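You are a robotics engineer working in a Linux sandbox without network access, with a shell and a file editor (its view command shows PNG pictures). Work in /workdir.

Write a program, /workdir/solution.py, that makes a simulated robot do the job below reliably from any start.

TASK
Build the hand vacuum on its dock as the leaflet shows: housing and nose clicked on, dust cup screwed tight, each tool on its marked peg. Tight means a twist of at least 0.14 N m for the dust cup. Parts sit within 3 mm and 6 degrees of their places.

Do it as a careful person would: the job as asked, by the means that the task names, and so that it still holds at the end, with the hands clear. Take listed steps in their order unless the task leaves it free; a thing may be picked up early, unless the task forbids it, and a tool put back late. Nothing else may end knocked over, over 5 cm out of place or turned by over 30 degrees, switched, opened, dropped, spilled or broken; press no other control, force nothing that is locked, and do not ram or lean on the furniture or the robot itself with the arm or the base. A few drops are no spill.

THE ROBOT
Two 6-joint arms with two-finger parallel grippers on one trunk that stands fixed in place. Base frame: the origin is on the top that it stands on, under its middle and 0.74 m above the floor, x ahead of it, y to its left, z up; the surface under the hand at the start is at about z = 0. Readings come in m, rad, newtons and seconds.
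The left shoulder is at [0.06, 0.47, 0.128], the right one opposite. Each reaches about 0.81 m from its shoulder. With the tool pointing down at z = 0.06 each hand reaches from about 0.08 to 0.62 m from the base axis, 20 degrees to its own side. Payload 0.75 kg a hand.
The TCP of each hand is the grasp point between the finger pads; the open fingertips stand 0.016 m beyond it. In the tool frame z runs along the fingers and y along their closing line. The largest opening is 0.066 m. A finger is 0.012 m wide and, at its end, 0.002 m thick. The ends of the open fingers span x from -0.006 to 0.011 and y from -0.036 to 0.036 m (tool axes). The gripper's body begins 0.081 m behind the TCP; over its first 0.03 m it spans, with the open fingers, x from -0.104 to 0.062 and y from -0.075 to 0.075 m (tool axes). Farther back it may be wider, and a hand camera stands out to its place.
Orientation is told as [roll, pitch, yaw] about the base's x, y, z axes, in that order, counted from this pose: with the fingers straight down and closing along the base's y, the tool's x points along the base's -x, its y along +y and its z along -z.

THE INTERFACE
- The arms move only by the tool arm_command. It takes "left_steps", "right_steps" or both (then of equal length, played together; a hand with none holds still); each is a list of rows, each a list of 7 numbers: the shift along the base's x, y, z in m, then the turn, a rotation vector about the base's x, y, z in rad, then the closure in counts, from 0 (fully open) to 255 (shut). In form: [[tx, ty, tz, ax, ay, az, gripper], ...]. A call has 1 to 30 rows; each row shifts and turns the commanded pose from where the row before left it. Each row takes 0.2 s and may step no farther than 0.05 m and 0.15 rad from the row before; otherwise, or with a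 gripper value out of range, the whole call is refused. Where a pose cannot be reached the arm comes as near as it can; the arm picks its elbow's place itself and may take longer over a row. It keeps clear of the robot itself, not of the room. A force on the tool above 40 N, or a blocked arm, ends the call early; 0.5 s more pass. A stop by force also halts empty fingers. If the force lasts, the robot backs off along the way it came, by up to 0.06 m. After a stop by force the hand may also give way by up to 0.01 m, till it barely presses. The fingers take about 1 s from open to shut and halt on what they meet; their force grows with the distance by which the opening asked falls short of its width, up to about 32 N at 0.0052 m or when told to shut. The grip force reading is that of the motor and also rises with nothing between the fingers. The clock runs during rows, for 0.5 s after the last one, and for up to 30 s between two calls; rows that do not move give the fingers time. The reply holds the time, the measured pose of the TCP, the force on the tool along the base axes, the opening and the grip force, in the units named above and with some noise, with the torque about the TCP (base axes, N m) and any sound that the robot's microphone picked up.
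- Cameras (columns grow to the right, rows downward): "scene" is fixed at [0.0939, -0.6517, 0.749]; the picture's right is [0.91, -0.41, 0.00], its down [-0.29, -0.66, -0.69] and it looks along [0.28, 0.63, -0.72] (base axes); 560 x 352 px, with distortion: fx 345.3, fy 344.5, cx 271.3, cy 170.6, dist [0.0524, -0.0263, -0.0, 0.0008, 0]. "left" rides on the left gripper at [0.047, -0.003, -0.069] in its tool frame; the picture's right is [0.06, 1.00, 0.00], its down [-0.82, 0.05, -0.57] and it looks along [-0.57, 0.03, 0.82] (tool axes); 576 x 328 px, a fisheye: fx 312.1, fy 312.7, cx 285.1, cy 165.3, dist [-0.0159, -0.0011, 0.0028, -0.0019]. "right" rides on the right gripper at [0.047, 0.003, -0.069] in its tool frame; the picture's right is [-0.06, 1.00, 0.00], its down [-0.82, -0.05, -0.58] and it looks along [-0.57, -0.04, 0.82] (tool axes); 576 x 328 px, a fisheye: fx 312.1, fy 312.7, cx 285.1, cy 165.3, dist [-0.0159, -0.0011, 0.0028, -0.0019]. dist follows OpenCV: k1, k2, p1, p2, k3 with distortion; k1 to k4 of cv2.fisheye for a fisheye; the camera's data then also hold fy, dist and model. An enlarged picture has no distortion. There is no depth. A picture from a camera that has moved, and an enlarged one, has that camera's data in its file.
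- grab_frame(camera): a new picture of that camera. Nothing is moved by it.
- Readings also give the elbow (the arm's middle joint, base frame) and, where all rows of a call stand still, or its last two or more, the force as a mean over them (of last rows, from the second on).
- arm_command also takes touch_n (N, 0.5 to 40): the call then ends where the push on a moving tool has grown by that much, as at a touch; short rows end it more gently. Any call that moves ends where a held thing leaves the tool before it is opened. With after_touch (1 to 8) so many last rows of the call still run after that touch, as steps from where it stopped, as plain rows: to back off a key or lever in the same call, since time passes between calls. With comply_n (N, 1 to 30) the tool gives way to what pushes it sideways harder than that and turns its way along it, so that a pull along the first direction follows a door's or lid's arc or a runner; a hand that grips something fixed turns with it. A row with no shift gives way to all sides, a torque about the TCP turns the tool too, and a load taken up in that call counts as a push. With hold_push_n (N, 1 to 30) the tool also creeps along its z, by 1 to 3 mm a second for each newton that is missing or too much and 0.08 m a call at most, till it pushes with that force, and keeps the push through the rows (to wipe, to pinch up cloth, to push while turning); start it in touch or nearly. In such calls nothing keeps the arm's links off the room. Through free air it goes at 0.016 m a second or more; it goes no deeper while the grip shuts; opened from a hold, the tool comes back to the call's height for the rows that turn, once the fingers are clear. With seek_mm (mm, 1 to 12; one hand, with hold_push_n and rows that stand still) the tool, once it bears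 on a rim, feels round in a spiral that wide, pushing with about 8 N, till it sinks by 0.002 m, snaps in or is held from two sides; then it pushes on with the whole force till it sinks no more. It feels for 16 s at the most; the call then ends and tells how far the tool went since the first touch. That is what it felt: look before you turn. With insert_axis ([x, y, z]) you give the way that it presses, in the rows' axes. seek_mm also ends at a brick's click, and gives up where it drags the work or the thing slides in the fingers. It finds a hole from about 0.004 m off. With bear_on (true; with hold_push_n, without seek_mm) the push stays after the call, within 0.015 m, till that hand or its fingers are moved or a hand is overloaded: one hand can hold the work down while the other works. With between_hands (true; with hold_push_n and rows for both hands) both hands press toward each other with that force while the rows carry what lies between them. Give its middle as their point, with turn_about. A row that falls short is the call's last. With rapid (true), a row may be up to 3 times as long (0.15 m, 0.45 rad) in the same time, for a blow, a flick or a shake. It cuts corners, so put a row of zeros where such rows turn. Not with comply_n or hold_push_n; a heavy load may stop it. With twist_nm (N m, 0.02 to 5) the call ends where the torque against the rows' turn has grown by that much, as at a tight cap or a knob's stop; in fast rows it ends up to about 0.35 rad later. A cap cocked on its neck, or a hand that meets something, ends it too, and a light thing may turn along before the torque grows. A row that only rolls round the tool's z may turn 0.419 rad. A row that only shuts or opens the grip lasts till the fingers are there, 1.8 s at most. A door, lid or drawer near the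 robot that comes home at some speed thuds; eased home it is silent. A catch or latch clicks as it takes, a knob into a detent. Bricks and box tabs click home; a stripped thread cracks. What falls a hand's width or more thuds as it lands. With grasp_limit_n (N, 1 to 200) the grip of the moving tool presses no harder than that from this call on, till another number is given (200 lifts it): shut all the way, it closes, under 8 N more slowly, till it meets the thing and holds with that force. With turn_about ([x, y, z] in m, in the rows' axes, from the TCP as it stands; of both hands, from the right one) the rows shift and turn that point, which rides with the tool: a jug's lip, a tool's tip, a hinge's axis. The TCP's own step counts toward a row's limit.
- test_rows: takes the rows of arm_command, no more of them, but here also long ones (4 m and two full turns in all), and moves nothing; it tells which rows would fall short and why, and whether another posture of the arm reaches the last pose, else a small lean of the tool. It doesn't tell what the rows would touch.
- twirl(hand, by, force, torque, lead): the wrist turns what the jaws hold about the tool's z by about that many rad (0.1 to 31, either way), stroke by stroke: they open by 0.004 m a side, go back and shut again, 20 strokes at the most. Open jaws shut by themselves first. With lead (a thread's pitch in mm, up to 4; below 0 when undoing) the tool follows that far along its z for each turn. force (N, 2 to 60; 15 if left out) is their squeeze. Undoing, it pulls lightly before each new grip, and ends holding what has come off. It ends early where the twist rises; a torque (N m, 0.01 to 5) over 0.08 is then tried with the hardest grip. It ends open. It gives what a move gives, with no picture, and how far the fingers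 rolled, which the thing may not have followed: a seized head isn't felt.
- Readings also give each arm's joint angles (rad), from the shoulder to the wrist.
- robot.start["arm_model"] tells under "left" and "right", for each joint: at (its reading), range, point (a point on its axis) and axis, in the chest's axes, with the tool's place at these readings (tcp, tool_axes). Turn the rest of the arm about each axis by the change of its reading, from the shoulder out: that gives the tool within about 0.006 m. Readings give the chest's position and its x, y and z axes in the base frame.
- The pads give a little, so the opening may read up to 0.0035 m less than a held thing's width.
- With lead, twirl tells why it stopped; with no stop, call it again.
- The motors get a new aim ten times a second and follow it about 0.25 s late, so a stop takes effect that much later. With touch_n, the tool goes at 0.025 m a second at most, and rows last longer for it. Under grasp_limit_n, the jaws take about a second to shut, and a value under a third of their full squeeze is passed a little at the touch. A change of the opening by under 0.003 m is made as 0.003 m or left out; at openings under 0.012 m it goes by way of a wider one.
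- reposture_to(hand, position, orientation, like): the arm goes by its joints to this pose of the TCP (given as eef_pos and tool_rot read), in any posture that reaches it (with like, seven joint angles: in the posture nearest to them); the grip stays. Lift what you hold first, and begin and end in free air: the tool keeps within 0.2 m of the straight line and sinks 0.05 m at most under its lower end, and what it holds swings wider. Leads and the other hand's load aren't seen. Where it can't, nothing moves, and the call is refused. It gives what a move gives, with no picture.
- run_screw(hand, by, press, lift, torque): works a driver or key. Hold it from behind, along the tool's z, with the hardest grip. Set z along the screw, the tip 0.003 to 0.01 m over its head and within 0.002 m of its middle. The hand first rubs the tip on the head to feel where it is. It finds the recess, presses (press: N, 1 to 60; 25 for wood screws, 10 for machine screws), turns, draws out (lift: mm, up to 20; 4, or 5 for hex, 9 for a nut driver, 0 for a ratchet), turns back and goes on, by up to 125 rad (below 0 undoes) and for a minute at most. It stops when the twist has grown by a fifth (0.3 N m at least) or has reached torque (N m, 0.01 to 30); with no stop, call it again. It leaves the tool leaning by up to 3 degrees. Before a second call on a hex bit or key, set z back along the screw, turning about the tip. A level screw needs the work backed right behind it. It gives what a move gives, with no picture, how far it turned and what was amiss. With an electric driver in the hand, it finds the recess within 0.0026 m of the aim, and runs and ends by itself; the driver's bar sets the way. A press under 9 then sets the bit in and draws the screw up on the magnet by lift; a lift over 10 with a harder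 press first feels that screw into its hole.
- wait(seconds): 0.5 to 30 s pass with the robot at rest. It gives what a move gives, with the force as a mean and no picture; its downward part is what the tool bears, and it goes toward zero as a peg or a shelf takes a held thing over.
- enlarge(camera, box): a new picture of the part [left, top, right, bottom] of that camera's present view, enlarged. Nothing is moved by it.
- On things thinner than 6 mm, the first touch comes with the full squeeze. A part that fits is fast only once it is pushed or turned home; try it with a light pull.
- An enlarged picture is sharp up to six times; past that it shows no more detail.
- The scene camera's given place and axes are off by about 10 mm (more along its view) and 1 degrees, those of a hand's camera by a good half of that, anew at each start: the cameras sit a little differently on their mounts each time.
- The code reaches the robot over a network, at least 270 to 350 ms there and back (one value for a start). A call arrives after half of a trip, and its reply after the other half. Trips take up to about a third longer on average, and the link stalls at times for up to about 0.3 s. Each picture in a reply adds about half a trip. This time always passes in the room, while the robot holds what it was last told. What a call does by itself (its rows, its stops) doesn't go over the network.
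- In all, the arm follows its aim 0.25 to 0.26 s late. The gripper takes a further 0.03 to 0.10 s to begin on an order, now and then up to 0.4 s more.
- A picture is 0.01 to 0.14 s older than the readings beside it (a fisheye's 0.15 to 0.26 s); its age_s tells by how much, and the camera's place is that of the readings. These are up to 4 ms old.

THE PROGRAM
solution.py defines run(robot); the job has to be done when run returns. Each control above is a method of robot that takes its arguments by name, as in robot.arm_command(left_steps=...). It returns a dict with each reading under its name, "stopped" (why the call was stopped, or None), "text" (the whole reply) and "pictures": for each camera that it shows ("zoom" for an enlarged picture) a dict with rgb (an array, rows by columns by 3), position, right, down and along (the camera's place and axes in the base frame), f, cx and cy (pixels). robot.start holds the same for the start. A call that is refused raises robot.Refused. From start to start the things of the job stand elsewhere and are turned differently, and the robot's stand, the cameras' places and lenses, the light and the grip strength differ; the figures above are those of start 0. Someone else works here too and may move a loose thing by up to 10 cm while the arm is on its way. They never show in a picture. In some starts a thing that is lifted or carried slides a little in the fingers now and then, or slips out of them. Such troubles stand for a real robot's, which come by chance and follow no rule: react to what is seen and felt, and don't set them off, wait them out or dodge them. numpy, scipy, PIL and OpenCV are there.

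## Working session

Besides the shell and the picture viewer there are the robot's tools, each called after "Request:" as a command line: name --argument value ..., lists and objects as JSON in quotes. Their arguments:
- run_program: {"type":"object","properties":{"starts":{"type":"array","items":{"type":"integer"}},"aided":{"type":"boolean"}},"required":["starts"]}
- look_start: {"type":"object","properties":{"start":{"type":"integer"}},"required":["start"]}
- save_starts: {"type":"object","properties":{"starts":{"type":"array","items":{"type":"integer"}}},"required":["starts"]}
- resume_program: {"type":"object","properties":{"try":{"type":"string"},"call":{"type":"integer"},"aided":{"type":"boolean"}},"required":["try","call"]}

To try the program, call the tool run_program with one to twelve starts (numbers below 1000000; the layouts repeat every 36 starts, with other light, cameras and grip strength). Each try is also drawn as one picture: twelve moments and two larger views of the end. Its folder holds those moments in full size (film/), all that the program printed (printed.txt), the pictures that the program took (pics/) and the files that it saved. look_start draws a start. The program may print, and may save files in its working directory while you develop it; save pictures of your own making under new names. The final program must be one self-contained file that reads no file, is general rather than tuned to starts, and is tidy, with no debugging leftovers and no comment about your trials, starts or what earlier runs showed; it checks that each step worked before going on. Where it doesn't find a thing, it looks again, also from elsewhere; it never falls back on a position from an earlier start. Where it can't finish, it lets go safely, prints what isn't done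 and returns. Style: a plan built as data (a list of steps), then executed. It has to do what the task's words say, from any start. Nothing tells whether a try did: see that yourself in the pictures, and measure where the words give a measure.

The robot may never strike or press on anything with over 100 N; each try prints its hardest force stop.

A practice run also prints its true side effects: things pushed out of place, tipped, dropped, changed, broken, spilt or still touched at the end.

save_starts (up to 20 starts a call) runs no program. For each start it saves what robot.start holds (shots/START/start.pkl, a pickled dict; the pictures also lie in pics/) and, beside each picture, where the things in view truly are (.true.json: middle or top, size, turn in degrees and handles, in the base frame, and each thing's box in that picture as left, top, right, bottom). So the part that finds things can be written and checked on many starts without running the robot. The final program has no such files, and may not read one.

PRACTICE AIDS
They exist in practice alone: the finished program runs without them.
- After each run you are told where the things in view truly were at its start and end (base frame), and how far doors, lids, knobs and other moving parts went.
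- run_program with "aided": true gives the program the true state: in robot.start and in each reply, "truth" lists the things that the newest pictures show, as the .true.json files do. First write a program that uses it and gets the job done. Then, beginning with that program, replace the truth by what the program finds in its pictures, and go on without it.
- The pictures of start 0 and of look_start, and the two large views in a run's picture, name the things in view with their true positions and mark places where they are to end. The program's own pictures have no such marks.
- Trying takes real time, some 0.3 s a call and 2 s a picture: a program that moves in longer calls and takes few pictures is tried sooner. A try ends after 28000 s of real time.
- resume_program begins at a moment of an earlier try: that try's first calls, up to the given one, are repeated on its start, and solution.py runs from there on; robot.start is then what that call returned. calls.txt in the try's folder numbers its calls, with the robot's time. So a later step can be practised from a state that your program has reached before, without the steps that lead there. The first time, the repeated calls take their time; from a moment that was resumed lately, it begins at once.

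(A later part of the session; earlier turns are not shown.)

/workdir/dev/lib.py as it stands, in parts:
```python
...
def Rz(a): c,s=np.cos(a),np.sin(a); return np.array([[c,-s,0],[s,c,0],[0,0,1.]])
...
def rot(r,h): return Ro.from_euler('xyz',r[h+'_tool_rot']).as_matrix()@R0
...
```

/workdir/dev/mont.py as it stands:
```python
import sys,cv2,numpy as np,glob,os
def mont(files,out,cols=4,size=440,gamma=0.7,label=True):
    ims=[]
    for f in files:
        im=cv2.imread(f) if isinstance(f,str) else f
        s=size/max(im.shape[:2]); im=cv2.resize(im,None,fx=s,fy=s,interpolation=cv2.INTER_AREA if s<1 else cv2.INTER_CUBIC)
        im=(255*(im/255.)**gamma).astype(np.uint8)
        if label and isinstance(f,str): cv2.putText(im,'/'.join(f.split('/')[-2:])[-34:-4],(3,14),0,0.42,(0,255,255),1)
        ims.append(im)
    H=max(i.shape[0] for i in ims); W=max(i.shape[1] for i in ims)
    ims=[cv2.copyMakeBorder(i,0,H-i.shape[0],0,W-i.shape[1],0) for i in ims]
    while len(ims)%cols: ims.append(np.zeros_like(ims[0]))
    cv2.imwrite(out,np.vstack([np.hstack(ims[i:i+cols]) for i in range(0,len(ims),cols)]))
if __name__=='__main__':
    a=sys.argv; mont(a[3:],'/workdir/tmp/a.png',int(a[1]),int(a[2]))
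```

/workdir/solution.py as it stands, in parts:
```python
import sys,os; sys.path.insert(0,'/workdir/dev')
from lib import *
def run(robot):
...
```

Request:
run_program --starts '[13,19,1,23,30,18,12]' --aided true

```text
start 13: the program ran to its end; ended at 64 s after 46 calls; force stops 0; side effects: none; picture: runs/006_start13/film.png
truly, at the start (base frame, m): charging dock middle [0.315, -0.03, 0.029], turned -90.0 degrees; battery handle middle [0.189, 0.148, 0.047], turned -29.0 degrees; fan motor middle [0.2, -0.063, 0.032], turned -28.0 degrees; foam filter middle [0.403, 0.064, 0.023], turned -162.0 degrees; pleated filter middle [0.482, 0.248, 0.03], turned -98.0 degrees; mesh shroud middle [0.193, 0.015, 0.038], turned -107.0 degrees; slot nozzle middle [0.463, -0.034, 0.055], turned 54.0 degrees; dusting brush middle [0.314, -0.314, 0.038], turned -124.0 degrees; wide nozzle middle [0.429, -0.312, 0.041], turned 71.0 degrees; motor housing middle [0.352, 0.282, 0.037], turned 34.0 degrees; dust cup middle [0.239, -0.374, 0.037], turned 154.0 degrees; nose cone middle [0.354, -0.412, 0.03], turned -115.0 degrees; hand vacuum board middle [0.335, -0.03, 0.006], turned -90.0 degrees; hand vacuum leaflet middle [0.607, -0.074, 0.133], turned -90.0 degrees
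truly, at the end (base frame, m): charging dock middle [0.315, -0.03, 0.029], turned -90.0 degrees; battery handle middle [0.189, 0.148, 0.047], turned -29.0 degrees; fan motor middle [0.2, -0.063, 0.032], turned -28.0 degrees; foam filter middle [0.403, 0.064, 0.023], turned -162.0 degrees; pleated filter middle [0.482, 0.248, 0.03], turned -98.0 degrees; mesh shroud middle [0.193, 0.015, 0.038], turned -107.0 degrees; slot nozzle middle [0.463, -0.034, 0.055], turned 54.0 degrees; dusting brush middle [0.314, -0.314, 0.038], turned -124.0 degrees; wide nozzle middle [0.429, -0.312, 0.041], turned 71.0 degrees; motor housing middle [0.357, 0.274, 0.037], turned -56.0 degrees; dust cup middle [0.235, -0.382, 0.037], turned -117.0 degrees; nose cone middle [0.354, -0.412, 0.03], turned -115.0 degrees; hand vacuum board middle [0.335, -0.03, 0.006], turned -90.0 degrees; hand vacuum leaflet middle [0.607, -0.074, 0.133], turned -90.0 degrees
no ik right [ 0.5403 -0.1593  0.3025] None

start 19: the program ran to its end; ended at 93 s after 52 calls; force stops 0; side effects: none; picture: runs/006_start19/film.png
truly, at the start (base frame, m): charging dock middle [0.315, -0.03, 0.029], turned -90.0 degrees; battery handle middle [0.25, 0.141, 0.047], turned -162.0 degrees; fan motor middle [0.269, 0.263, 0.032], turned 171.0 degrees; foam filter middle [0.453, 0.024, 0.023], turned -104.0 degrees; pleated filter middle [0.328, 0.229, 0.03], turned 41.0 degrees; mesh shroud middle [0.182, -0.132, 0.038], turned -84.0 degrees; slot nozzle middle [0.423, -0.144, 0.055], turned 165.0 degrees; dusting brush middle [0.491, -0.283, 0.038], turned -135.0 degrees; wide nozzle middle [0.534, -0.345, 0.012], turned -2.0 degrees; motor housing middle [0.345, 0.346, 0.037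], turned 158.0 degrees; dust cup middle [0.212, -0.353, 0.037], turned 160.0 degrees; nose cone middle [0.36, -0.361, 0.03], turned 28.0 degrees; hand vacuum board middle [0.335, -0.03, 0.006], turned -90.0 degrees; hand vacuum leaflet middle [0.605, -0.03, 0.133], turned -90.0 degrees
truly, at the end (base frame, m): charging dock middle [0.315, -0.03, 0.029], turned -90.0 degrees; battery handle middle [0.249, 0.137, 0.047], turned -162.0 degrees; fan motor middle [0.269, 0.263, 0.032], turned 171.0 degrees; foam filter middle [0.446, 0.022, 0.023], turned -106.0 degrees; pleated filter middle [0.328, 0.229, 0.03], turned 41.0 degrees; mesh shroud middle [0.182, -0.132, 0.038], turned -84.0 degrees; slot nozzle middle [0.423, -0.144, 0.055], turned 165.0 degrees; dusting brush middle [0.491, -0.283, 0.038], turned -135.0 degrees; wide nozzle middle [0.534, -0.345, 0.012], turned -2.0 degrees; motor housing middle [0.341, 0.349, 0.037], turned 144.0 degrees; dust cup middle [0.204, -0.35, 0.037], turned 159.0 degrees; nose cone middle [0.36, -0.361, 0.03], turned 28.0 degrees
battery handle 0.0485 33.2
no ik right [ 0.2774 -0.022   0.2922] None
no ik left [0.453 0.024 0.17 ] None
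foam filter 0.0212 32.6
no ik right [ 0.2744 -0.001   0.2902] None
no ik left [0.453 0.024 0.17 ] None
wall 210 52

start 1: the program ran to its end; ended at 96 s after 54 calls; force stops 0; side effects: none; picture: runs/006_start1/film.png
truly, at the start (base frame, m): charging dock middle [0.315, -0.03, 0.029], turned -90.0 degrees; battery handle middle [0.219, 0.001, 0.047], turned -165.0 degrees; fan motor middle [0.234, 0.211, 0.032], turned -166.0 degrees; foam filter middle [0.449, 0.08, 0.023], turned 28.0 degrees; pleated filter middle [0.373, 0.324, 0.03], turned -74.0 degrees; mesh shroud middle [0.244, -0.409, 0.038], turned -70.0 degrees; slot nozzle middle [0.43, -0.197, 0.055], turned 100.0 degrees; dusting brush middle [0.462, -0.361, 0.038], turned 21.0 degrees; wide nozzle middle [0.393, -0.418, 0.041], turned -30.0 degrees; motor housing middle [0.444, 0.34, 0.037], turned 14.0 degrees; dust cup middle [0.212, -0.275, 0.037], turned 173.0 degrees; nose cone middle [0.305, -0.31, 0.03], turned 55.0 degrees; hand vacuum board middle [0.335, -0.03, 0.006], turned -90.0 degrees; hand vacuum leaflet middle [0.615, 0.017, 0.133], turned -90.0 degrees
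truly, at the end (base frame, m): charging dock middle [0.315, -0.03, 0.029], turned -90.0 degrees; battery handle middle [0.219, 0.001, 0.047], turned -165.0 degrees; fan motor middle [0.233, 0.208, 0.032], turned -164.0 degrees; foam filter middle [0.449, 0.08, 0.023], turned 28.0 degrees; pleated filter middle [0.375, 0.323, 0.03], turned -80.0 degrees; mesh shroud middle [0.244, -0.409, 0.038], turned -70.0 degrees; slot nozzle middle [0.43, -0.197, 0.055], turned 100.0 degrees; dusting brush middle [0.462, -0.361, 0.038], turned 21.0 degrees; wide nozzle middle [0.393, -0.418, 0.041], turned -30.0 degrees; motor housing middle [0.451, 0.346, 0.037], turned 105.0 degrees; dust cup middle [0.213, -0.267, 0.037], turned 83.0 degrees; nose cone middle [0.305, -0.31, 0.03], turned 55.0 degrees
fan motor 0.0374 31.1
no ik right [ 0.2804 -0.011   0.3082] None
pleated filter 0.0304 30.8
no ik right [ 0.2824 -0.001   0.3112] None
wall 194 54

start 23: the program ran to its end; ended at 107 s after 64 calls; force stops 0; side effects: none; picture: runs/006_start23/film.png
truly, at the start (base frame, m): charging dock middle [0.315, -0.03, 0.029], turned -90.0 degrees; battery handle middle [0.185, 0.171, 0.047], turned -68.0 degrees; fan motor middle [0.206, 0.284, 0.032], turned 80.0 degrees; foam filter middle [0.43, -0.083, 0.023], turned -19.0 degrees; pleated filter middle [0.32, 0.335, 0.03], turned 172.0 degrees; mesh shroud middle [0.204, -0.111, 0.038], turned -47.0 degrees; slot nozzle middle [0.446, -0.015, 0.055], turned -156.0 degrees; dusting brush middle [0.419, -0.405, 0.038], turned 165.0 degrees; wide nozzle middle [0.355, -0.402, 0.041], turned 8.0 degrees; motor housing middle [0.316, 0.222, 0.037], turned -3.0 degrees; dust cup middle [0.208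, -0.302, 0.037], turned -170.0 degrees; nose cone middle [0.508, -0.375, 0.026], turned 122.0 degrees; hand vacuum board middle [0.335, -0.03, 0.006], turned -90.0 degrees; hand vacuum leaflet middle [0.605, -0.03, 0.133], turned -90.0 degrees
truly, at the end (base frame, m): charging dock middle [0.315, -0.03, 0.029], turned -90.0 degrees; battery handle middle [0.185, 0.171, 0.047], turned -68.0 degrees; fan motor middle [0.206, 0.284, 0.032], turned 80.0 degrees; foam filter middle [0.43, -0.083, 0.023], turned -19.0 degrees; pleated filter middle [0.32, 0.335, 0.03], turned 172.0 degrees; mesh shroud middle [0.204, -0.111, 0.038], turned -47.0 degrees; slot nozzle middle [0.446, -0.015, 0.055], turned -156.0 degrees; dusting brush middle [0.419, -0.405, 0.038], turned 165.0 degrees; wide nozzle middle [0.355, -0.402, 0.041], turned 8.0 degrees; motor housing middle [0.33, 0.228, 0.037], turned 82.0 degrees; dust cup middle [0.205, -0.294, 0.037], turned 110.0 degrees; nose cone middle [0.411, -0.141, 0.03], turned 52.0 degrees
motor housing 0.0464 24.6
refused it found no way there; nothing moved
no ik right [0.2914 0.077  0.3102] None
no ik right [0.2924 0.079  0.3102] None
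   stopped 33 reposture_to stopped (left hand): the held thing left the tool; the commanded pose is now the measured one
nose cone 0.016 25.3
no ik left [ 0.3194 -0.003   0.3262] None
   stopped 59 reposture_to stopped (right hand): the held thing left the tool; the commanded pose is now the measured one
wall 227 63

start 30: the program ran to its end; ended at 103 s after 64 calls; force stops 0; side effects: none; picture: runs/006_start30/film.png
truly, at the start (base frame, m): charging dock middle [0.306, -0.026, 0.029], turned -90.0 degrees; battery handle middle [0.216, 0.218, 0.047], turned 180.0 degrees; fan motor middle [0.195, 0.288, 0.032], turned 65.0 degrees; foam filter middle [0.405, 0.067, 0.023], turned -23.0 degrees; pleated filter middle [0.443, 0.223, 0.03], turned 28.0 degrees; mesh shroud middle [0.21, -0.131, 0.038], turned 22.0 degrees; slot nozzle middle [0.448, -0.049, 0.055], turned 60.0 degrees; dusting brush middle [0.429, -0.354, 0.038], turned 138.0 degrees; wide nozzle middle [0.299, -0.291, 0.041], turned -25.0 degrees; motor housing middle [0.314, 0.34, 0.037], turned -114.0 degrees; dust cup middle [0.234, -0.365, 0.037], turned 164.0 degrees; nose cone middle [0.419, -0.283, 0.03], turned 144.0 degrees; hand vacuum board middle [0.326, -0.026, 0.006], turned -90.0 degrees; hand vacuum leaflet middle [0.61, -0.033, 0.133], turned -89.0 degrees
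truly, at the end (base frame, m): charging dock middle [0.306, -0.026, 0.029], turned -90.0 degrees; battery handle middle [0.216, 0.218, 0.047], turned 180.0 degrees; fan motor middle [0.195, 0.288, 0.032], turned 65.0 degrees; foam filter middle [0.405, 0.067, 0.023], turned -23.0 degrees; pleated filter middle [0.443, 0.223, 0.03], turned 28.0 degrees; mesh shroud middle [0.217, -0.128, 0.038], turned 21.0 degrees; slot nozzle middle [0.448, -0.049, 0.055], turned 60.0 degrees; dusting brush middle [0.429, -0.354, 0.038], turned 138.0 degrees; wide nozzle middle [0.299, -0.291, 0.041], turned -25.0 degrees; motor housing middle [0.3, 0.346, 0.037], turned 155.0 degrees; dust cup middle [0.235, -0.364, 0.037], turned 77.0 degrees; nose cone middle [0.419, -0.283, 0.03], turned 144.0 degrees
dust cup 0.0472 32.9
refused it found no way there; nothing moved
no ik left [ 0.2904 -0.074   0.3082] None
no ik left [ 0.2894 -0.066   0.3072] None
mesh shroud 0.0421 32.7
no ik left [0.2694 0.023  0.3082] None
wall 225 63

start 18: the program ran to its end; ended at 94 s after 52 calls; force stops 0; side effects: none; picture: runs/006_start18/film.png
truly, at the start (base frame, m): charging dock middle [0.309, -0.085, 0.029], turned -94.0 degrees; battery handle middle [0.205, 0.301, 0.047], turned 163.0 degrees; fan motor middle [0.179, 0.085, 0.032], turned 176.0 degrees; foam filter middle [0.427, 0.062, 0.023], turned 161.0 degrees; pleated filter middle [0.454, 0.234, 0.03], turned -36.0 degrees; mesh shroud middle [0.204, 0.015, 0.038], turned 146.0 degrees; slot nozzle middle [0.448, -0.07, 0.055], turned 164.0 degrees; dusting brush middle [0.479, -0.307, 0.038], turned -105.0 degrees; wide nozzle middle [0.423, -0.306, 0.041], turned -12.0 degrees; motor housing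 middle [0.328, 0.338, 0.037], turned 30.0 degrees; dust cup middle [0.251, -0.346, 0.037], turned 153.0 degrees; nose cone middle [0.309, -0.27, 0.03], turned -148.0 degrees; hand vacuum board middle [0.335, -0.03, 0.006], turned -90.0 degrees; hand vacuum leaflet middle [0.605, -0.03, 0.133], turned -90.0 degrees
truly, at the end (base frame, m): charging dock middle [0.309, -0.085, 0.029], turned -95.0 degrees; battery handle middle [0.205, 0.301, 0.047], turned 163.0 degrees; fan motor middle [0.179, 0.085, 0.032], turned 176.0 degrees; foam filter middle [0.427, 0.062, 0.023], turned 161.0 degrees; pleated filter middle [0.454, 0.234, 0.03], turned -36.0 degrees; mesh shroud middle [0.204, 0.015, 0.038], turned 146.0 degrees; slot nozzle middle [0.439, -0.066, 0.055], turned 135.0 degrees; dusting brush middle [0.483, -0.305, 0.038], turned -105.0 degrees; wide nozzle middle [0.423, -0.306, 0.041], turned -12.0 degrees; motor housing middle [0.327, 0.346, 0.037], turned 93.0 degrees; dust cup middle [0.243, -0.343, 0.037], turned 156.0 degrees; nose cone middle [0.309, -0.27, 0.03], turned -148.0 degrees
no ik right [ 0.448 -0.07   0.17 ] None
slot nozzle 0.0135 28.0
no ik left [0.2964 0.028  0.3122] None
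no ik right [ 0.448 -0.07   0.17 ] None
dusting brush 0.0327 28.8
no ik left [0.2914 0.01   0.3132] None
wall 185 52

start 12: the program ran to its end; ended at 48 s after 28 calls; force stops 0; side effects: none; picture: runs/006_start12/film.png
truly, at the start (base frame, m): charging dock middle [0.315, -0.03, 0.029], turned -90.0 degrees; battery handle middle [0.116, 0.163, 0.025], turned -84.0 degrees; fan motor middle [0.242, 0.17, 0.032], turned -22.0 degrees; foam filter middle [0.454, -0.008, 0.023], turned 163.0 degrees; pleated filter middle [0.477, 0.252, 0.03], turned -175.0 degrees; mesh shroud middle [0.21, -0.087, 0.038], turned 164.0 degrees; slot nozzle middle [0.46, 0.108, 0.055], turned 166.0 degrees; dusting brush middle [0.571, -0.282, 0.017], turned 64.0 degrees; wide nozzle middle [0.315, -0.276, 0.041], turned 136.0 degrees; motor housing middle [0.33, 0.249, 0.037], turned 109.0 degrees; dust cup middle [0.259, -0.383, 0.037], turned 176.0 degrees; nose cone middle [0.423, -0.26, 0.03], turned 71.0 degrees; hand vacuum board middle [0.335, -0.03, 0.006], turned -90.0 degrees; hand vacuum leaflet middle [0.613, -0.021, 0.133], turned -89.0 degrees
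truly, at the end (base frame, m): charging dock middle [0.315, -0.03, 0.029], turned -90.0 degrees; battery handle middle [0.116, 0.163, 0.025], turned -84.0 degrees; fan motor middle [0.242, 0.17, 0.032], turned -22.0 degrees; foam filter middle [0.454, -0.008, 0.023], turned 163.0 degrees; pleated filter middle [0.477, 0.252, 0.03], turned -175.0 degrees; mesh shroud middle [0.21, -0.087, 0.038], turned 164.0 degrees; slot nozzle middle [0.46, 0.108, 0.055], turned 166.0 degrees; dusting brush middle [0.571, -0.282, 0.017], turned 64.0 degrees; wide nozzle middle [0.326, -0.274, 0.041], turned 137.0 degrees; motor housing middle [0.322, 0.247, 0.037], turned -165.0 degrees; dust cup middle [0.259, -0.374, 0.037], turned 86.0 degrees; nose cone middle [0.423, -0.26, 0.03], turned 71.0 degrees
wide nozzle 0.0214 33.2
no ik left [0.2824 0.019  0.3102] None
wall 94 28
```

```bash
cd /workdir; cat tmp/top.txt; cd runs/006_start13;  python3 ../../dev/mont.py 3 576 v_leaf*.png
```

```text
top - 07:19:00 up 27 min,  0 users,  load average: 0.04, 0.03, 0.00
Tasks: 108 total, 1 running, 107 sleep, 0 d-sleep, 0 stopped, 0 zombie
%Cpu(s):  4.8 us,  2.4 sy,  0.0 ni, 90.5 id,  0.0 wa,  0.0 hi,  0.0 si,  2.4 st 
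MiB Mem :   3984.7 total,   3190.0 free,    627.8 used,    385.9 buff/cache     
MiB Swap:      0.0 total,      0.0 free,      0.0 used.   3356.9 avail Mem 

  PID USER      PR  NI    VIRT    RES    SHR S  %CPU  %MEM     TIME+ COMMAND
  673 root      20   0       0      0      0 I   4.9   0.0   0:06.84 kdamond.0
 1499 agent     20   0   19312  15664   8796 S   4.9   0.4   0:00.28 python3.13
 1502 agent     20   0  399552  87312  46304 S   4.9   2.1   0:00.86 python3.13
    1 root      10 -10   73744  18924   9888 S   0.0   0.5   0:08.38 process_a+
    2 root      20   0       0      0      0 S   0.0   0.0   0:00.00 kthreadd
    3 root      20   0       0      0      0 S   0.0   0.0   0:00.00 pool_work+
    4 root       0 -20       0      0      0 I   0.0   0.0   0:00.00 kworker/R+
    5 root       0 -20       0      0      0 I   0.0   0.0   0:00.00 kworker/R+
    6 root       0 -20       0      0      0 I   0.0   0.0   0:00.00 kworker/R+
    7 root       0 -20       0      0      0 I   0.0   0.0   0:00.00 kworker/R+
    8 root       0 -20       0      0      0 I   0.0   0.0   0:00.00 kworker/R+
   10 root       0 -20       0      0      0 I   0.0   0.0   0:00.00 kworker/0+
   13 root       0 -20       0      0      0 I   0.0   0.0   0:00.00 kworker/R+
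               total        used        free      shared  buff/cache   available
Mem:            3984         627        3189          13         385        3356
Swap:              0           0           0
```

View /workdir/tmp/a.png

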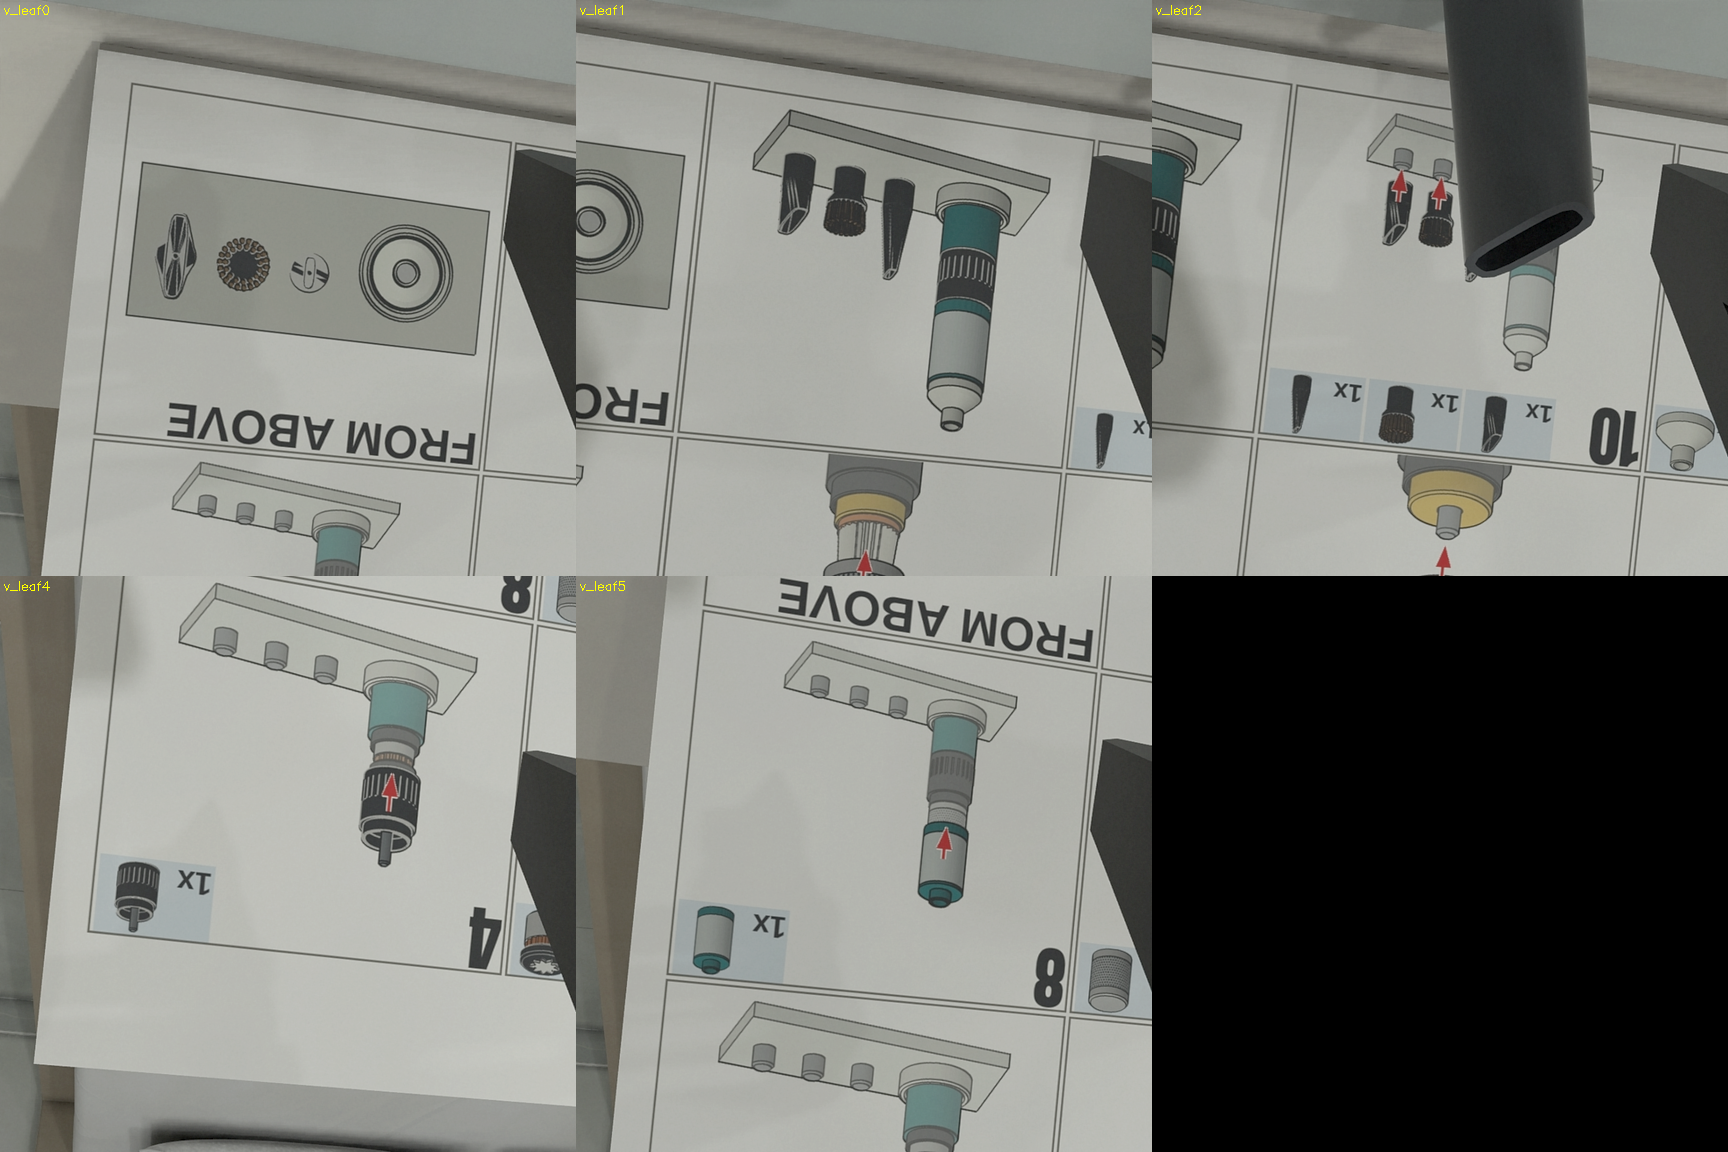

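```bash
cd /workdir/runs; python3 ../dev/mont.py 6 300 006_start19/v_{battery,foam}0[01].png 006_start1/v_{fan,pleated}0[01].png 006_start23/v_{motor,nose}[01][01].png 006_start30/v_{dust,mesh}[01][01].png 006_start18/v_{slot,dusting}0[01].png 006_start12/v_wide0[01].png 2>&1 | tail -1; ls 006*/v_*[0-9].png | sed 's/.*v_//' | tr '\n' ' '
```

```text
fan00.png fan01.png fan02.png fan_h0.png pleated00.png pleated01.png pleated02.png pleated_h0.png wide00.png wide01.png wide02.png wide_h0.png dock0.png dock1.png dock2.png dock3.png dock4.png dock5.png dock6.png dock7.png dock8.png leaf0.png leaf1.png leaf2.png leaf4.png leaf5.png dusting00.png dusting01.png dusting02.png dusting_h0.png slot00.png slot01.png slot02.png slot_h0.png battery00.png battery01.png battery02.png battery_h0.png foam00.png foam01.png foam02.png foam_h0.png motor00.png motor02.png motor10.png motor11.png motor12.png motor_h0.png motor_h1.png nose00.png nose01.png nose02.png nose_h0.png dust00.png dust02.png dust10.png dust11.png dust12.png dust_h0.png dust_h1.png mesh00.png mesh01.png mesh02.png mesh_h0.png 
```

```bash
cd /workdir/runs; python3 ../dev/mont.py 5 340 006_start19/v_{battery01,battery02,foam01}.png 006_start1/v_{fan0[12],pleated0[12]}.png 006_start23/v_{motor00,motor1[01],nose0[12]}.png 006_start30/v_{dust00,dust1[01],mesh0[12]}.png 006_start18/v_{slot,dusting}01.png 006_start12/v_wide01.png 2>&1 | tail -1
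```

```text
(no output)
```

View /workdir/tmp/a.png

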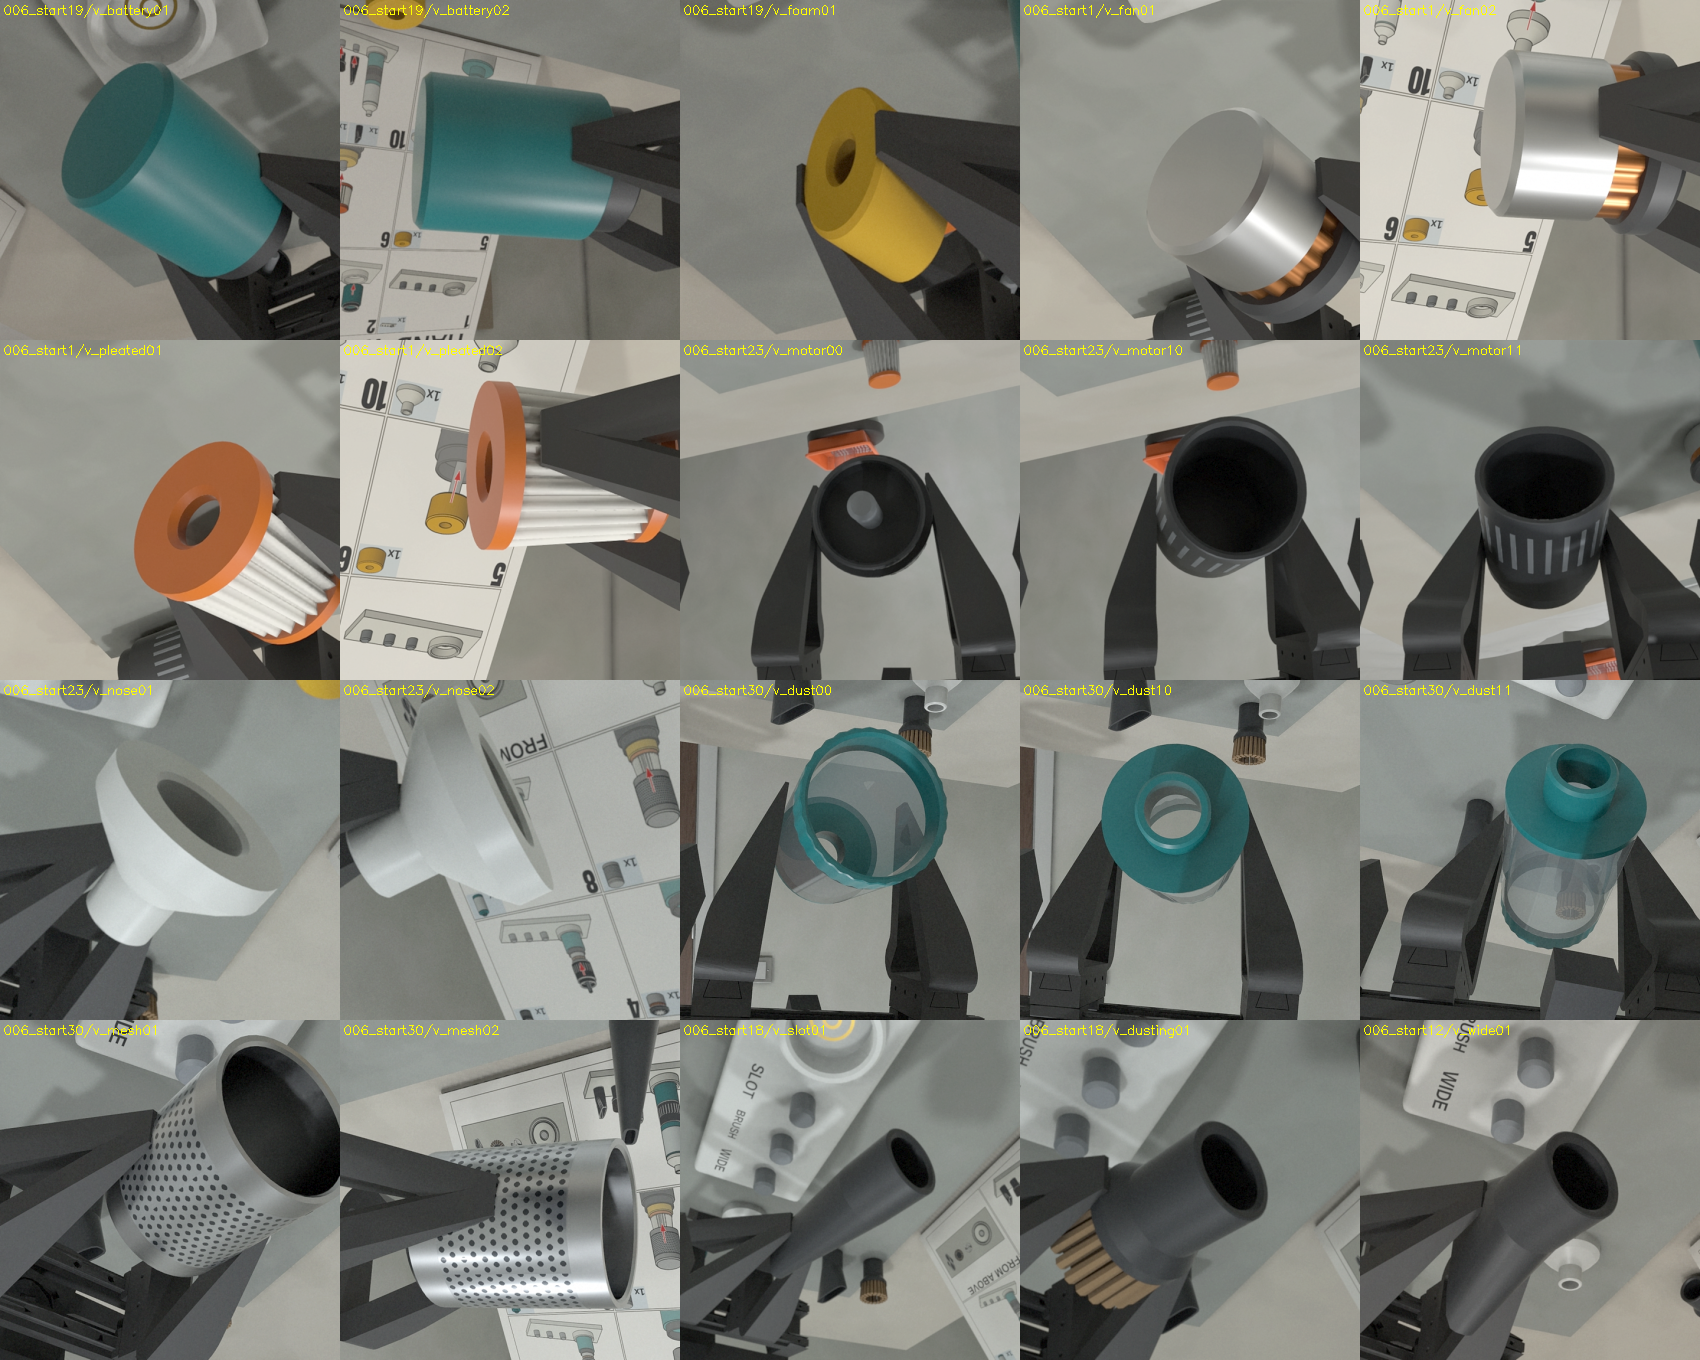

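```bash
cd /workdir
cat > dev/vis.py <<'E'
import numpy as np, cv2
from scipy.spatial.transform import Rotation as Ro
def rm(v): return Ro.from_rotvec(v).as_matrix()
def unit(v): v=np.asarray(v,float); return v/(np.linalg.norm(v,axis=-1,keepdims=True)+1e-12)
RNG=np.random.default_rng(0)
class Shape:
    """rings: (r,z[,L]) mm, closed, counter-clockwise in (r,z)"""
    def __init__(s,rings):
        s.rings=np.array([list(r)+[0]*(3-len(r)) for r in rings],float)*1e-3
        r,z,L=s.rings.T; s.H=z.max(); s.Rmax=(r+L).max(); s.round=not L.any()
        m=np.zeros((int(s.H*1e4)+22,int(r.max()*1e4)+12),np.uint8)
        cv2.fillPoly(m,[np.round(np.c_[np.where(r>0,r,-1e-3)*1e4,z*1e4+10]).astype(np.int32)],1)
        s.lut=cv2.erode(m,np.ones((4,4),np.uint8))>0
        o=np.argsort(z); s.zl=(z[o],np.maximum.accumulate(L[o]))
    def blocks(s,X,C):
        d=C-X; n=np.linalg.norm(d,axis=1); d=d/n[:,None]
        c=np.array([0,0,s.H/2])-X; b=(c*d).sum(1); h=b*b-(c*c).sum(1)+s.Rmax**2+s.H**2/4
        out=np.zeros(len(X),bool); i=np.where((h>0)&(b+np.sqrt(abs(h))>0))[0]
        if not len(i): return out
        t0=np.maximum(b[i]-np.sqrt(h[i]),3e-4); t1=b[i]+np.sqrt(h[i])
        t=(t0[:,None]+(t1-t0)[:,None]*np.linspace(0,1,130)**1.3).astype(np.float32)
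        X=X[i].astype(np.float32); d=d[i].astype(np.float32)
        x,y,z=(X[:,k,None]+t*d[:,k,None] for k in range(3))
        if not s.round: y=np.maximum(abs(y)-np.interp(z,*s.zl),0)
        out[i]=s.lut[np.clip(z*1e4+10.5,0,s.lut.shape[0]-1).astype(int),np.minimum(np.hypot(x,y)*1e4+.5,s.lut.shape[1]-1).astype(int)].any(1)
        return out
    def contour(s,C,step):
        P=[];T=[];K=[];n=len(s.rings); th=np.linspace(0,2*np.pi,181)
        for k in range(n):
            r,z,L=s.rings[k]; r2,z2,L2=s.rings[(k+1)%n]
            if r>0:
                m=2*max(4,int(np.pi*r/step)); a=(np.arange(m)+.5)*2*np.pi/m
                P.append(np.c_[r*np.cos(a),r*np.sin(a)+L*np.sign(np.sin(a)),np.full(m,z)]); T.append(np.c_[-np.sin(a),np.cos(a),0*a]); K.append(np.c_[np.full(m,k),np.zeros(m),a])
                if L>step:
                    y=np.arange(-L+step/2,L,step)
                    for g in(1,-1): P.append(np.c_[0*y+g*r,y,0*y+z]); T.append(np.tile([0,1.,0],(len(y),1))); K.append(np.c_[0*y+k,0*y,0*y+(g<0)*np.pi])
            if z2-z>5e-4 and min(r,r2)>0:
                u=(C[2]-z)/(z2-z); g=C[0]*np.cos(th)+C[1]*np.sin(th)-(r+u*(r2-r))-(L+u*(L2-L))*abs(np.sin(th))
                for j in np.where(g[:-1]*g[1:]<0)[0]:
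                    a=th[j]+(th[1]-th[0])*g[j]/(g[j]-g[j+1]); sg=np.sign(np.sin(a))
                    A=np.array([r*np.cos(a),r*np.sin(a)+L*sg,z]); B=np.array([r2*np.cos(a),r2*np.sin(a)+L2*sg,z2])
                    m=max(1,int(np.linalg.norm(B-A)/step+.5)); f=(np.arange(m)+.5)/m
                    P.append(A+f[:,None]*(B-A)); T.append(np.tile(unit(B-A),(m,1))); K.append(np.c_[np.full(m,k),f,np.full(m,a)])
        P,T,K=map(np.vstack,(P,T,K)); v=~s.blocks(P,C)
        return P[v],T[v],K[v]
class View:
    def __init__(s,pic):
        s.pic=pic; s.rgb=pic['rgb']; s.f=pic['f']; s.c=np.array([pic['cx'],pic['cy']]); s.h,s.w=s.rgb.shape[:2]
        s.p=np.array(pic['position'],float); s.R=Ro.from_matrix(np.c_[pic['right'],pic['down'],pic['along']]).as_matrix()
        s.img=np.log(s.rgb.astype(np.float32)+25); s.fields={}; s.mask=None
    def project(s,X):
        v=(X-s.p)@s.R; return s.c+s.f*v[...,:2]/np.maximum(v[...,2:],1e-3)
    def field(s,blur):
        if blur not in s.fields:
            if blur==0:
                g=cv2.GaussianBlur(s.img,(0,0),1.0); gx=cv2.Sobel(g,-1,1,0,scale=1/8); gy=cv2.Sobel(g,-1,0,1,scale=1/8)
                U=cv2.GaussianBlur(np.dstack([(gx*gx-gy*gy).sum(2),2*(gx*gy).sum(2)]),(0,0),0.7)
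                m=np.sqrt(np.hypot(U[...,0],U[...,1]))+1e-9; m0=2.5*np.median(m)+0.004
                s.raw=U; s.m0=m0
                s.fields[0]=U*(1/(m*m+m0*m0))[...,None]
            else: s.fields[blur]=cv2.GaussianBlur(s.field(0),(0,0),blur)*(1+blur/3)
        return s.fields[blur]
def sample(img,u):
    sh=u.shape[:-1]; u=u.reshape(-1,u.shape[-2],2).astype(np.float32)
    return cv2.remap(img,u,None,cv2.INTER_LINEAR).reshape(*sh,-1)
def outline(v,shape,p,R,px=5):
    C=R.T@(v.p-p); P,T,K=shape.contour(C,px*np.linalg.norm(C-[0,0,shape.H/2])/v.f)
    X=P@R.T+p; u=v.project(X); t=v.project(X+1e-4*T@R.T)-u; ln=np.linalg.norm(t,axis=1)
    w=np.minimum(ln/(1e-4*v.f/np.linalg.norm(X-v.p,axis=1)),1.0)
    k=(u>3).all(1)&(u<[v.w-4,v.h-4]).all(1)
    if v.mask is not None: k[k]=v.mask[u[k,1].astype(int),u[k,0].astype(int)]==0
    t=t/ln[:,None]
    return X[k],u[k],np.c_[-t[:,1],t[:,0]][k],w[k],K[k]
def search(v,shape,p,R,sig,n=1500,rounds=4):
    """sig: (lateral, depth, tilt)"""
    c=p+R[:,2]*shape.H/2; d=unit(c-v.p); e1=unit(np.cross(d,v.R[:,1])); B=np.c_[e1,np.cross(d,e1),d]
    S=np.diag([sig[0],sig[0],sig[1],sig[2],sig[2],sig[2]])
    for it in range(rounds):
        spread=v.f/np.linalg.norm(c-v.p)*np.linalg.norm(S[0]); blur=next(b for b in(8,4,2,1,0) if b<=spread/3 or b==0)
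        X,u,nn,w,K=outline(v,shape,p,R,px=10); c=p+R[:,2]*shape.H/2
        if len(X)<10: break
        D=RNG.standard_normal((n,6))@S.T; D[0]=0
        Y=np.einsum('nij,mj->nmi',rm(D[:,3:]),X-c)+(c+D[:,:3]@B.T)[:,None]
        e=(sample(v.field(blur),v.project(Y))*np.c_[nn[:,0]**2-nn[:,1]**2,2*nn[:,0]*nn[:,1]]).sum(2)
        sc=(np.maximum(e,0)**1.5)@w; o=np.argsort(-sc)[:25]; m=D[o[:3]].mean(0) if blur<4 else D[o[0]]
        Q=rm(m[3:]); R=Q@R; p=c+B@m[:3]-R[:,2]*shape.H/2
        S=np.linalg.cholesky(0.5*np.cov(D[o].T)+0.12*S@S.T)
    return p,R
def match(v,u,nn,reach):
    d=np.arange(-reach-1,reach+1.01,0.5); v.field(0)
    U=sample(v.raw,u[:,None]+d[None,:,None]*nn[:,None]); m=np.sqrt(np.maximum((U*np.c_[nn[:,0]**2-nn[:,1]**2,2*nn[:,0]*nn[:,1]][:,None]).sum(2),0))
    m=cv2.GaussianBlur(m,(5,1),1.0); mag=np.sqrt(np.hypot(U[...,0],U[...,1]))+1e-9
    e=m*m/(m*m+v.m0**2)*np.minimum(m/mag,1)**6
    pk=(m[:,1:-1]>m[:,:-2])&(m[:,1:-1]>=m[:,2:])
    j=np.argmax(pk*e[:,1:-1]*np.exp(-0.5*(d[1:-1]/(0.6*reach))**2),1)+1; i=np.arange(len(u))
    a,b,c=m[i,j-1],m[i,j],m[i,j+1]
    return d[j]+0.25*(a-c)/np.minimum(a-2*b+c,-1e-9)*pk[i,j-1],e[i,j]*pk[i,j-1]
def jac(v,X,nn):
    q=(X-v.p)@v.R; g=v.f/q[:,2:]*np.c_[nn,-(nn*q[:,:2]).sum(1)/q[:,2]]; return g@v.R.T
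def refine(v,shape,p,R,reaches=(6,4,3,2,1.5,1.5)):
    for reach in reaches:
        X,u,nn,w,K=outline(v,shape,p,R); 
        if len(X)<10: return p,R,0
        r,e=match(v,u,nn,reach); g=jac(v,X,nn); c=p+R[:,2]*shape.H/2; J=np.c_[g,np.cross(X-c,g)]; x=np.zeros(6)
        for _ in range(3):
            W=w*e/(1+((r-J@x)/(0.4*reach))**2)
            x=np.linalg.solve(J.T@(W[:,None]*J)+np.diag([1e4]*3+[30]*3),J.T@(W*r))
        R=rm(x[3:])@R; p=c+x[:3]-R[:,2]*shape.H/2
    return p,R,(w*e*np.exp(-0.5*((r-J@x)/0.8)**2)).sum()/w.sum()
def frame(a,y=None):
    a=unit(a); y=np.eye(3)[np.argmin(abs(a))] if y is None else y; x=unit(np.cross(y,a)); return np.c_[x,np.cross(a,x),a]
def draw(v,items,scale=1,gamma=0.6):
    im=cv2.resize((255*(v.rgb[...,::-1]/255.)**gamma).astype(np.uint8),None,fx=scale,fy=scale,interpolation=cv2.INTER_CUBIC)
    for shape,p,R in items:
        for q in outline(v,shape,p,R,px=7/scale)[1]: cv2.circle(im,tuple(np.round(((q+.5)*scale-.5)*8).astype(int)),5,(0,0,255),-1,cv2.LINE_AA,3)
    return im
E
cat > dev/prof0.py <<'E'
P=dict(
battery=[(0,0),(23,0),(25,2),(25,57),(24,58),(21.5,58),(21.5,69),(20.5,70),(19.5,70),(18.5,69),(18.5,58),(18.5,45),(0,45)],
fan=[(0,0),(16.5,0),(18,1.5),(18,22),(17.5,22.1),(17.5,30),(20.5,30),(20.5,36),(18.5,38),(0,38)],
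motor=[(23,0),(25,0),(25,47),(24,48),(22,48),(22,57),(21,58),(19,58),(19,48),(5,48),(5,80),(3.5,82),(0,82),(0,44),(22,44),(22,1)],
foam=[(6.5,0),(17.5,0),(18.5,1),(18.5,21),(17.5,22),(5.5,22),(5.5,1)],
pleated=[(7,0),(16.5,0),(16.5,4),(15,4),(13,32),(13.5,32),(13.5,35),(12.5,36),(0,36),(0,20),(5.5,20),(5.5,1.5)],
mesh=[(20.5,0),(21.5,0),(21.5,50),(19.5,52),(0,52),(0,50),(19.5,50),(19.5,1)],
dust=[(23,0),(25,0),(25,12),(25,73),(25,76),(11,76),(11,86),(10,87),(8,87),(8,73),(22.5,73),(22.5,1)],
nose=[(12.5,0),(24,0),(24,9),(21,14),(9,24),(9,35),(8,36),(6.5,36),(6.5,12),(11.5,12),(11.5,1)],
slot=[(11,0),(13,0),(13,24),(5,85,7),(3.5,85,7),(10,24),(10,1)],
dusting=[(11,0),(13,0),(13,24),(17,30),(17,34),(16,34),(17,52),(10,52),(10,24),(10,1)],
wide=[(11,0),(13,0),(13,24),(6,58,22),(4.5,58,22),(10,24),(10,1)],
)
NAME={'battery':'battery handle','fan':'fan motor','motor':'motor housing','foam':'foam filter','pleated':'pleated filter','mesh':'mesh shroud','dust':'dust cup','nose':'nose cone','slot':'slot nozzle','dusting':'dusting brush','wide':'wide nozzle'}
E
cat > dev/init_poses.py <<'E'
import sys,glob,re,pickle; sys.path.insert(0,'/workdir/dev')
from vis import *; from prof0 import *; import lib; from mont import mont
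out={}
for tag in sys.argv[1:]:
    sh=Shape(P[tag]); ims=[]; res={}
    for f in sorted(glob.glob(f'/workdir/runs/00[56]_*/v_{tag}[0-9]*.pkl')):
        pic=pickle.load(open(f,'rb')); t={x['name']:x for x in pic['truth']}.get(NAME[tag])
        if t is None: continue
        v=View(pic); c=np.array(t['centre']); H=t['size'][2]
        if '/006' in f:
            o='left' if pic['cam']=='right' else 'right'; Rt=lib.rot(pic['read'],o)
            Rs=[frame(Rt[:,0]),frame(-Rt[:,0])] if tag in('motor','dust') else [frame(-Rt[:,2],Rt[:,0])]
        elif t['tilt']>45: Rs=[frame([np.cos(a),np.sin(a),np.cos(np.radians(t['tilt']))],np.array([-np.sin(a),np.cos(a),0])) for a in np.radians(t['yaw']+np.array([0,90,180,270]))]
        else: Rs=[lib.Rz(np.radians(t['yaw']))]
        best=(-1,)
        for R in Rs:
            for k in range(3):
                p1,R1=search(v,sh,c-R[:,2]*H/2,R,(0.009,0.004,0.05),n=2500,rounds=2); p1,R1=search(v,sh,p1,R1,(0.002,0.004,0.04)); r=refine(v,sh,p1,R1)
                if r[2]>best[0]: best=(r[2],r[0],r[1])
        res[f]=best; im=draw(v,[(sh,*best[1:])]); cv2.putText(im,f'{len(ims)} {best[0]:.2f}',(5,40),0,1.2,(0,255,255),2); ims.append(im)
    pickle.dump(res,open(f'/workdir/tmp/poses_{tag}.pkl','wb')); mont(ims,f'/workdir/tmp/f_{tag}.png',5,330,1); print(tag,[round(r[0],2) for r in res.values()])
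E
time (python3 dev/init_poses.py battery fan motor foam pleated & python3 dev/init_poses.py mesh dust nose slot dusting wide; wait)
```

```text
mesh [np.float64(0.14), np.float64(0.6), np.float64(0.49), np.float64(0.43), np.float64(0.45), np.float64(0.6), np.float64(0.32), np.float64(0.33), np.float64(0.38)]
dust [np.float64(0.4), np.float64(0.5), np.float64(0.15), np.float64(0.28), np.float64(0.08), np.float64(0.06), np.float64(0.31), np.float64(0.32), np.float64(0.34), np.float64(0.39), np.float64(0.31)]
nose [np.float64(0.28), np.float64(0.29), np.float64(0.22), np.float64(0.28), np.float64(0.21), np.float64(0.3), np.float64(0.19), np.float64(0.08), np.float64(0.11)]
slot [np.float64(0.55), np.float64(0.42), np.float64(0.44), np.float64(0.55), np.float64(0.37), np.float64(0.41), np.float64(0.44), np.float64(0.59)]
dusting [np.float64(0.4), np.float64(0.21), np.float64(0.27), np.float64(0.19), np.float64(0.48), np.float64(0.44), np.float64(0.33), np.float64(0.32), np.float64(0.37)]
wide [np.float64(0.44), np.float64(0.3), np.float64(0.33), np.float64(0.18), np.float64(0.36), np.float64(0.35), np.float64(0.38), np.float64(0.41)]
battery [np.float64(0.4), np.float64(0.49), np.float64(0.37), np.float64(0.41), np.float64(0.41), np.float64(0.43), np.float64(0.55), np.float64(0.47), np.float64(0.44)]
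fan [np.float64(0.48), np.float64(0.63), np.float64(0.46), np.float64(0.63), np.float64(0.09), np.float64(0.05), np.float64(0.41), np.float64(0.44), np.float64(0.08)]
motor [np.float64(0.35), np.float64(0.38), np.float64(0.12), np.float64(0.14), np.float64(0.33), np.float64(0.3), np.float64(0.31), np.float64(0.27), np.float64(0.44), np.float64(0.42), np.float64(0.35)]
foam [np.float64(0.51), np.float64(0.51), np.float64(0.47), np.float64(0.45), np.float64(0.52), np.float64(0.11), np.float64(0.12), np.float64(0.25)]
pleated [np.float64(0.4), np.float64(0.35), np.float64(0.35), np.float64(0.34), np.float64(0.29), np.float64(0.34), np.float64(0.36), np.float64(0.35), np.float64(0.19)]
real	4m48.187s
user	8m57.622s
sys	0m18.683s
```

```bash
cd /workdir; python3 -c "
import cv2,numpy as np
cv2.imwrite('tmp/a.png',np.vstack([cv2.imread(f'tmp/f_{t}.png')[:660] for t in ('battery','motor')]))"; cat > tmp/p.py <<'E'
import sys,pickle,cProfile; sys.path.insert(0,'/workdir/dev')
from vis import *; from prof0 import *
res=pickle.load(open('/workdir/tmp/poses_battery.pkl','rb')); f=list(res)[0]; v=View(pickle.load(open(f,'rb'))); sh=Shape(P['battery'])
cProfile.run('p,R=search(v,sh,res[f][1],res[f][2],(0.002,0.004,0.04)); refine(v,sh,p,R)',sort='tottime')
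E
python3 tmp/p.py | head -20
```

```text
         25756 function calls (25754 primitive calls) in 0.821 seconds

   Ordered by: internal time

   ncalls  tottime  percall  cumtime  percall filename:lineno(function)
        4    0.268    0.067    0.268    0.067 {built-in method numpy._core._multiarray_umath.c_einsum}
       24    0.179    0.007    0.179    0.007 vis.py:51(project)
        1    0.107    0.107    0.719    0.719 vis.py:74(search)
      212    0.072    0.000    0.072    0.000 {method 'reduce' of 'numpy.ufunc' objects}
       10    0.046    0.005    0.066    0.007 vis.py:15(blocks)
       10    0.032    0.003    0.032    0.003 {remap}
      118    0.015    0.000    0.015    0.000 {method 'astype' of 'numpy.ndarray' objects}
       10    0.013    0.001    0.101    0.010 vis.py:27(contour)
      463    0.012    0.000    0.016    0.000 _index_tricks_impl.py:344(__getitem__)
    12/10    0.011    0.001    0.037    0.004 vis.py:53(field)
       40    0.009    0.000    0.009    0.000 vis.py:23(<genexpr>)
        6    0.009    0.001    0.016    0.003 vis.py:89(match)
       10    0.009    0.001    0.009    0.001 {GaussianBlur}
        2    0.005    0.002    0.005    0.002 {Sobel}
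       10    0.003    0.000    0.108    0.011 vis.py:66(outline)
```

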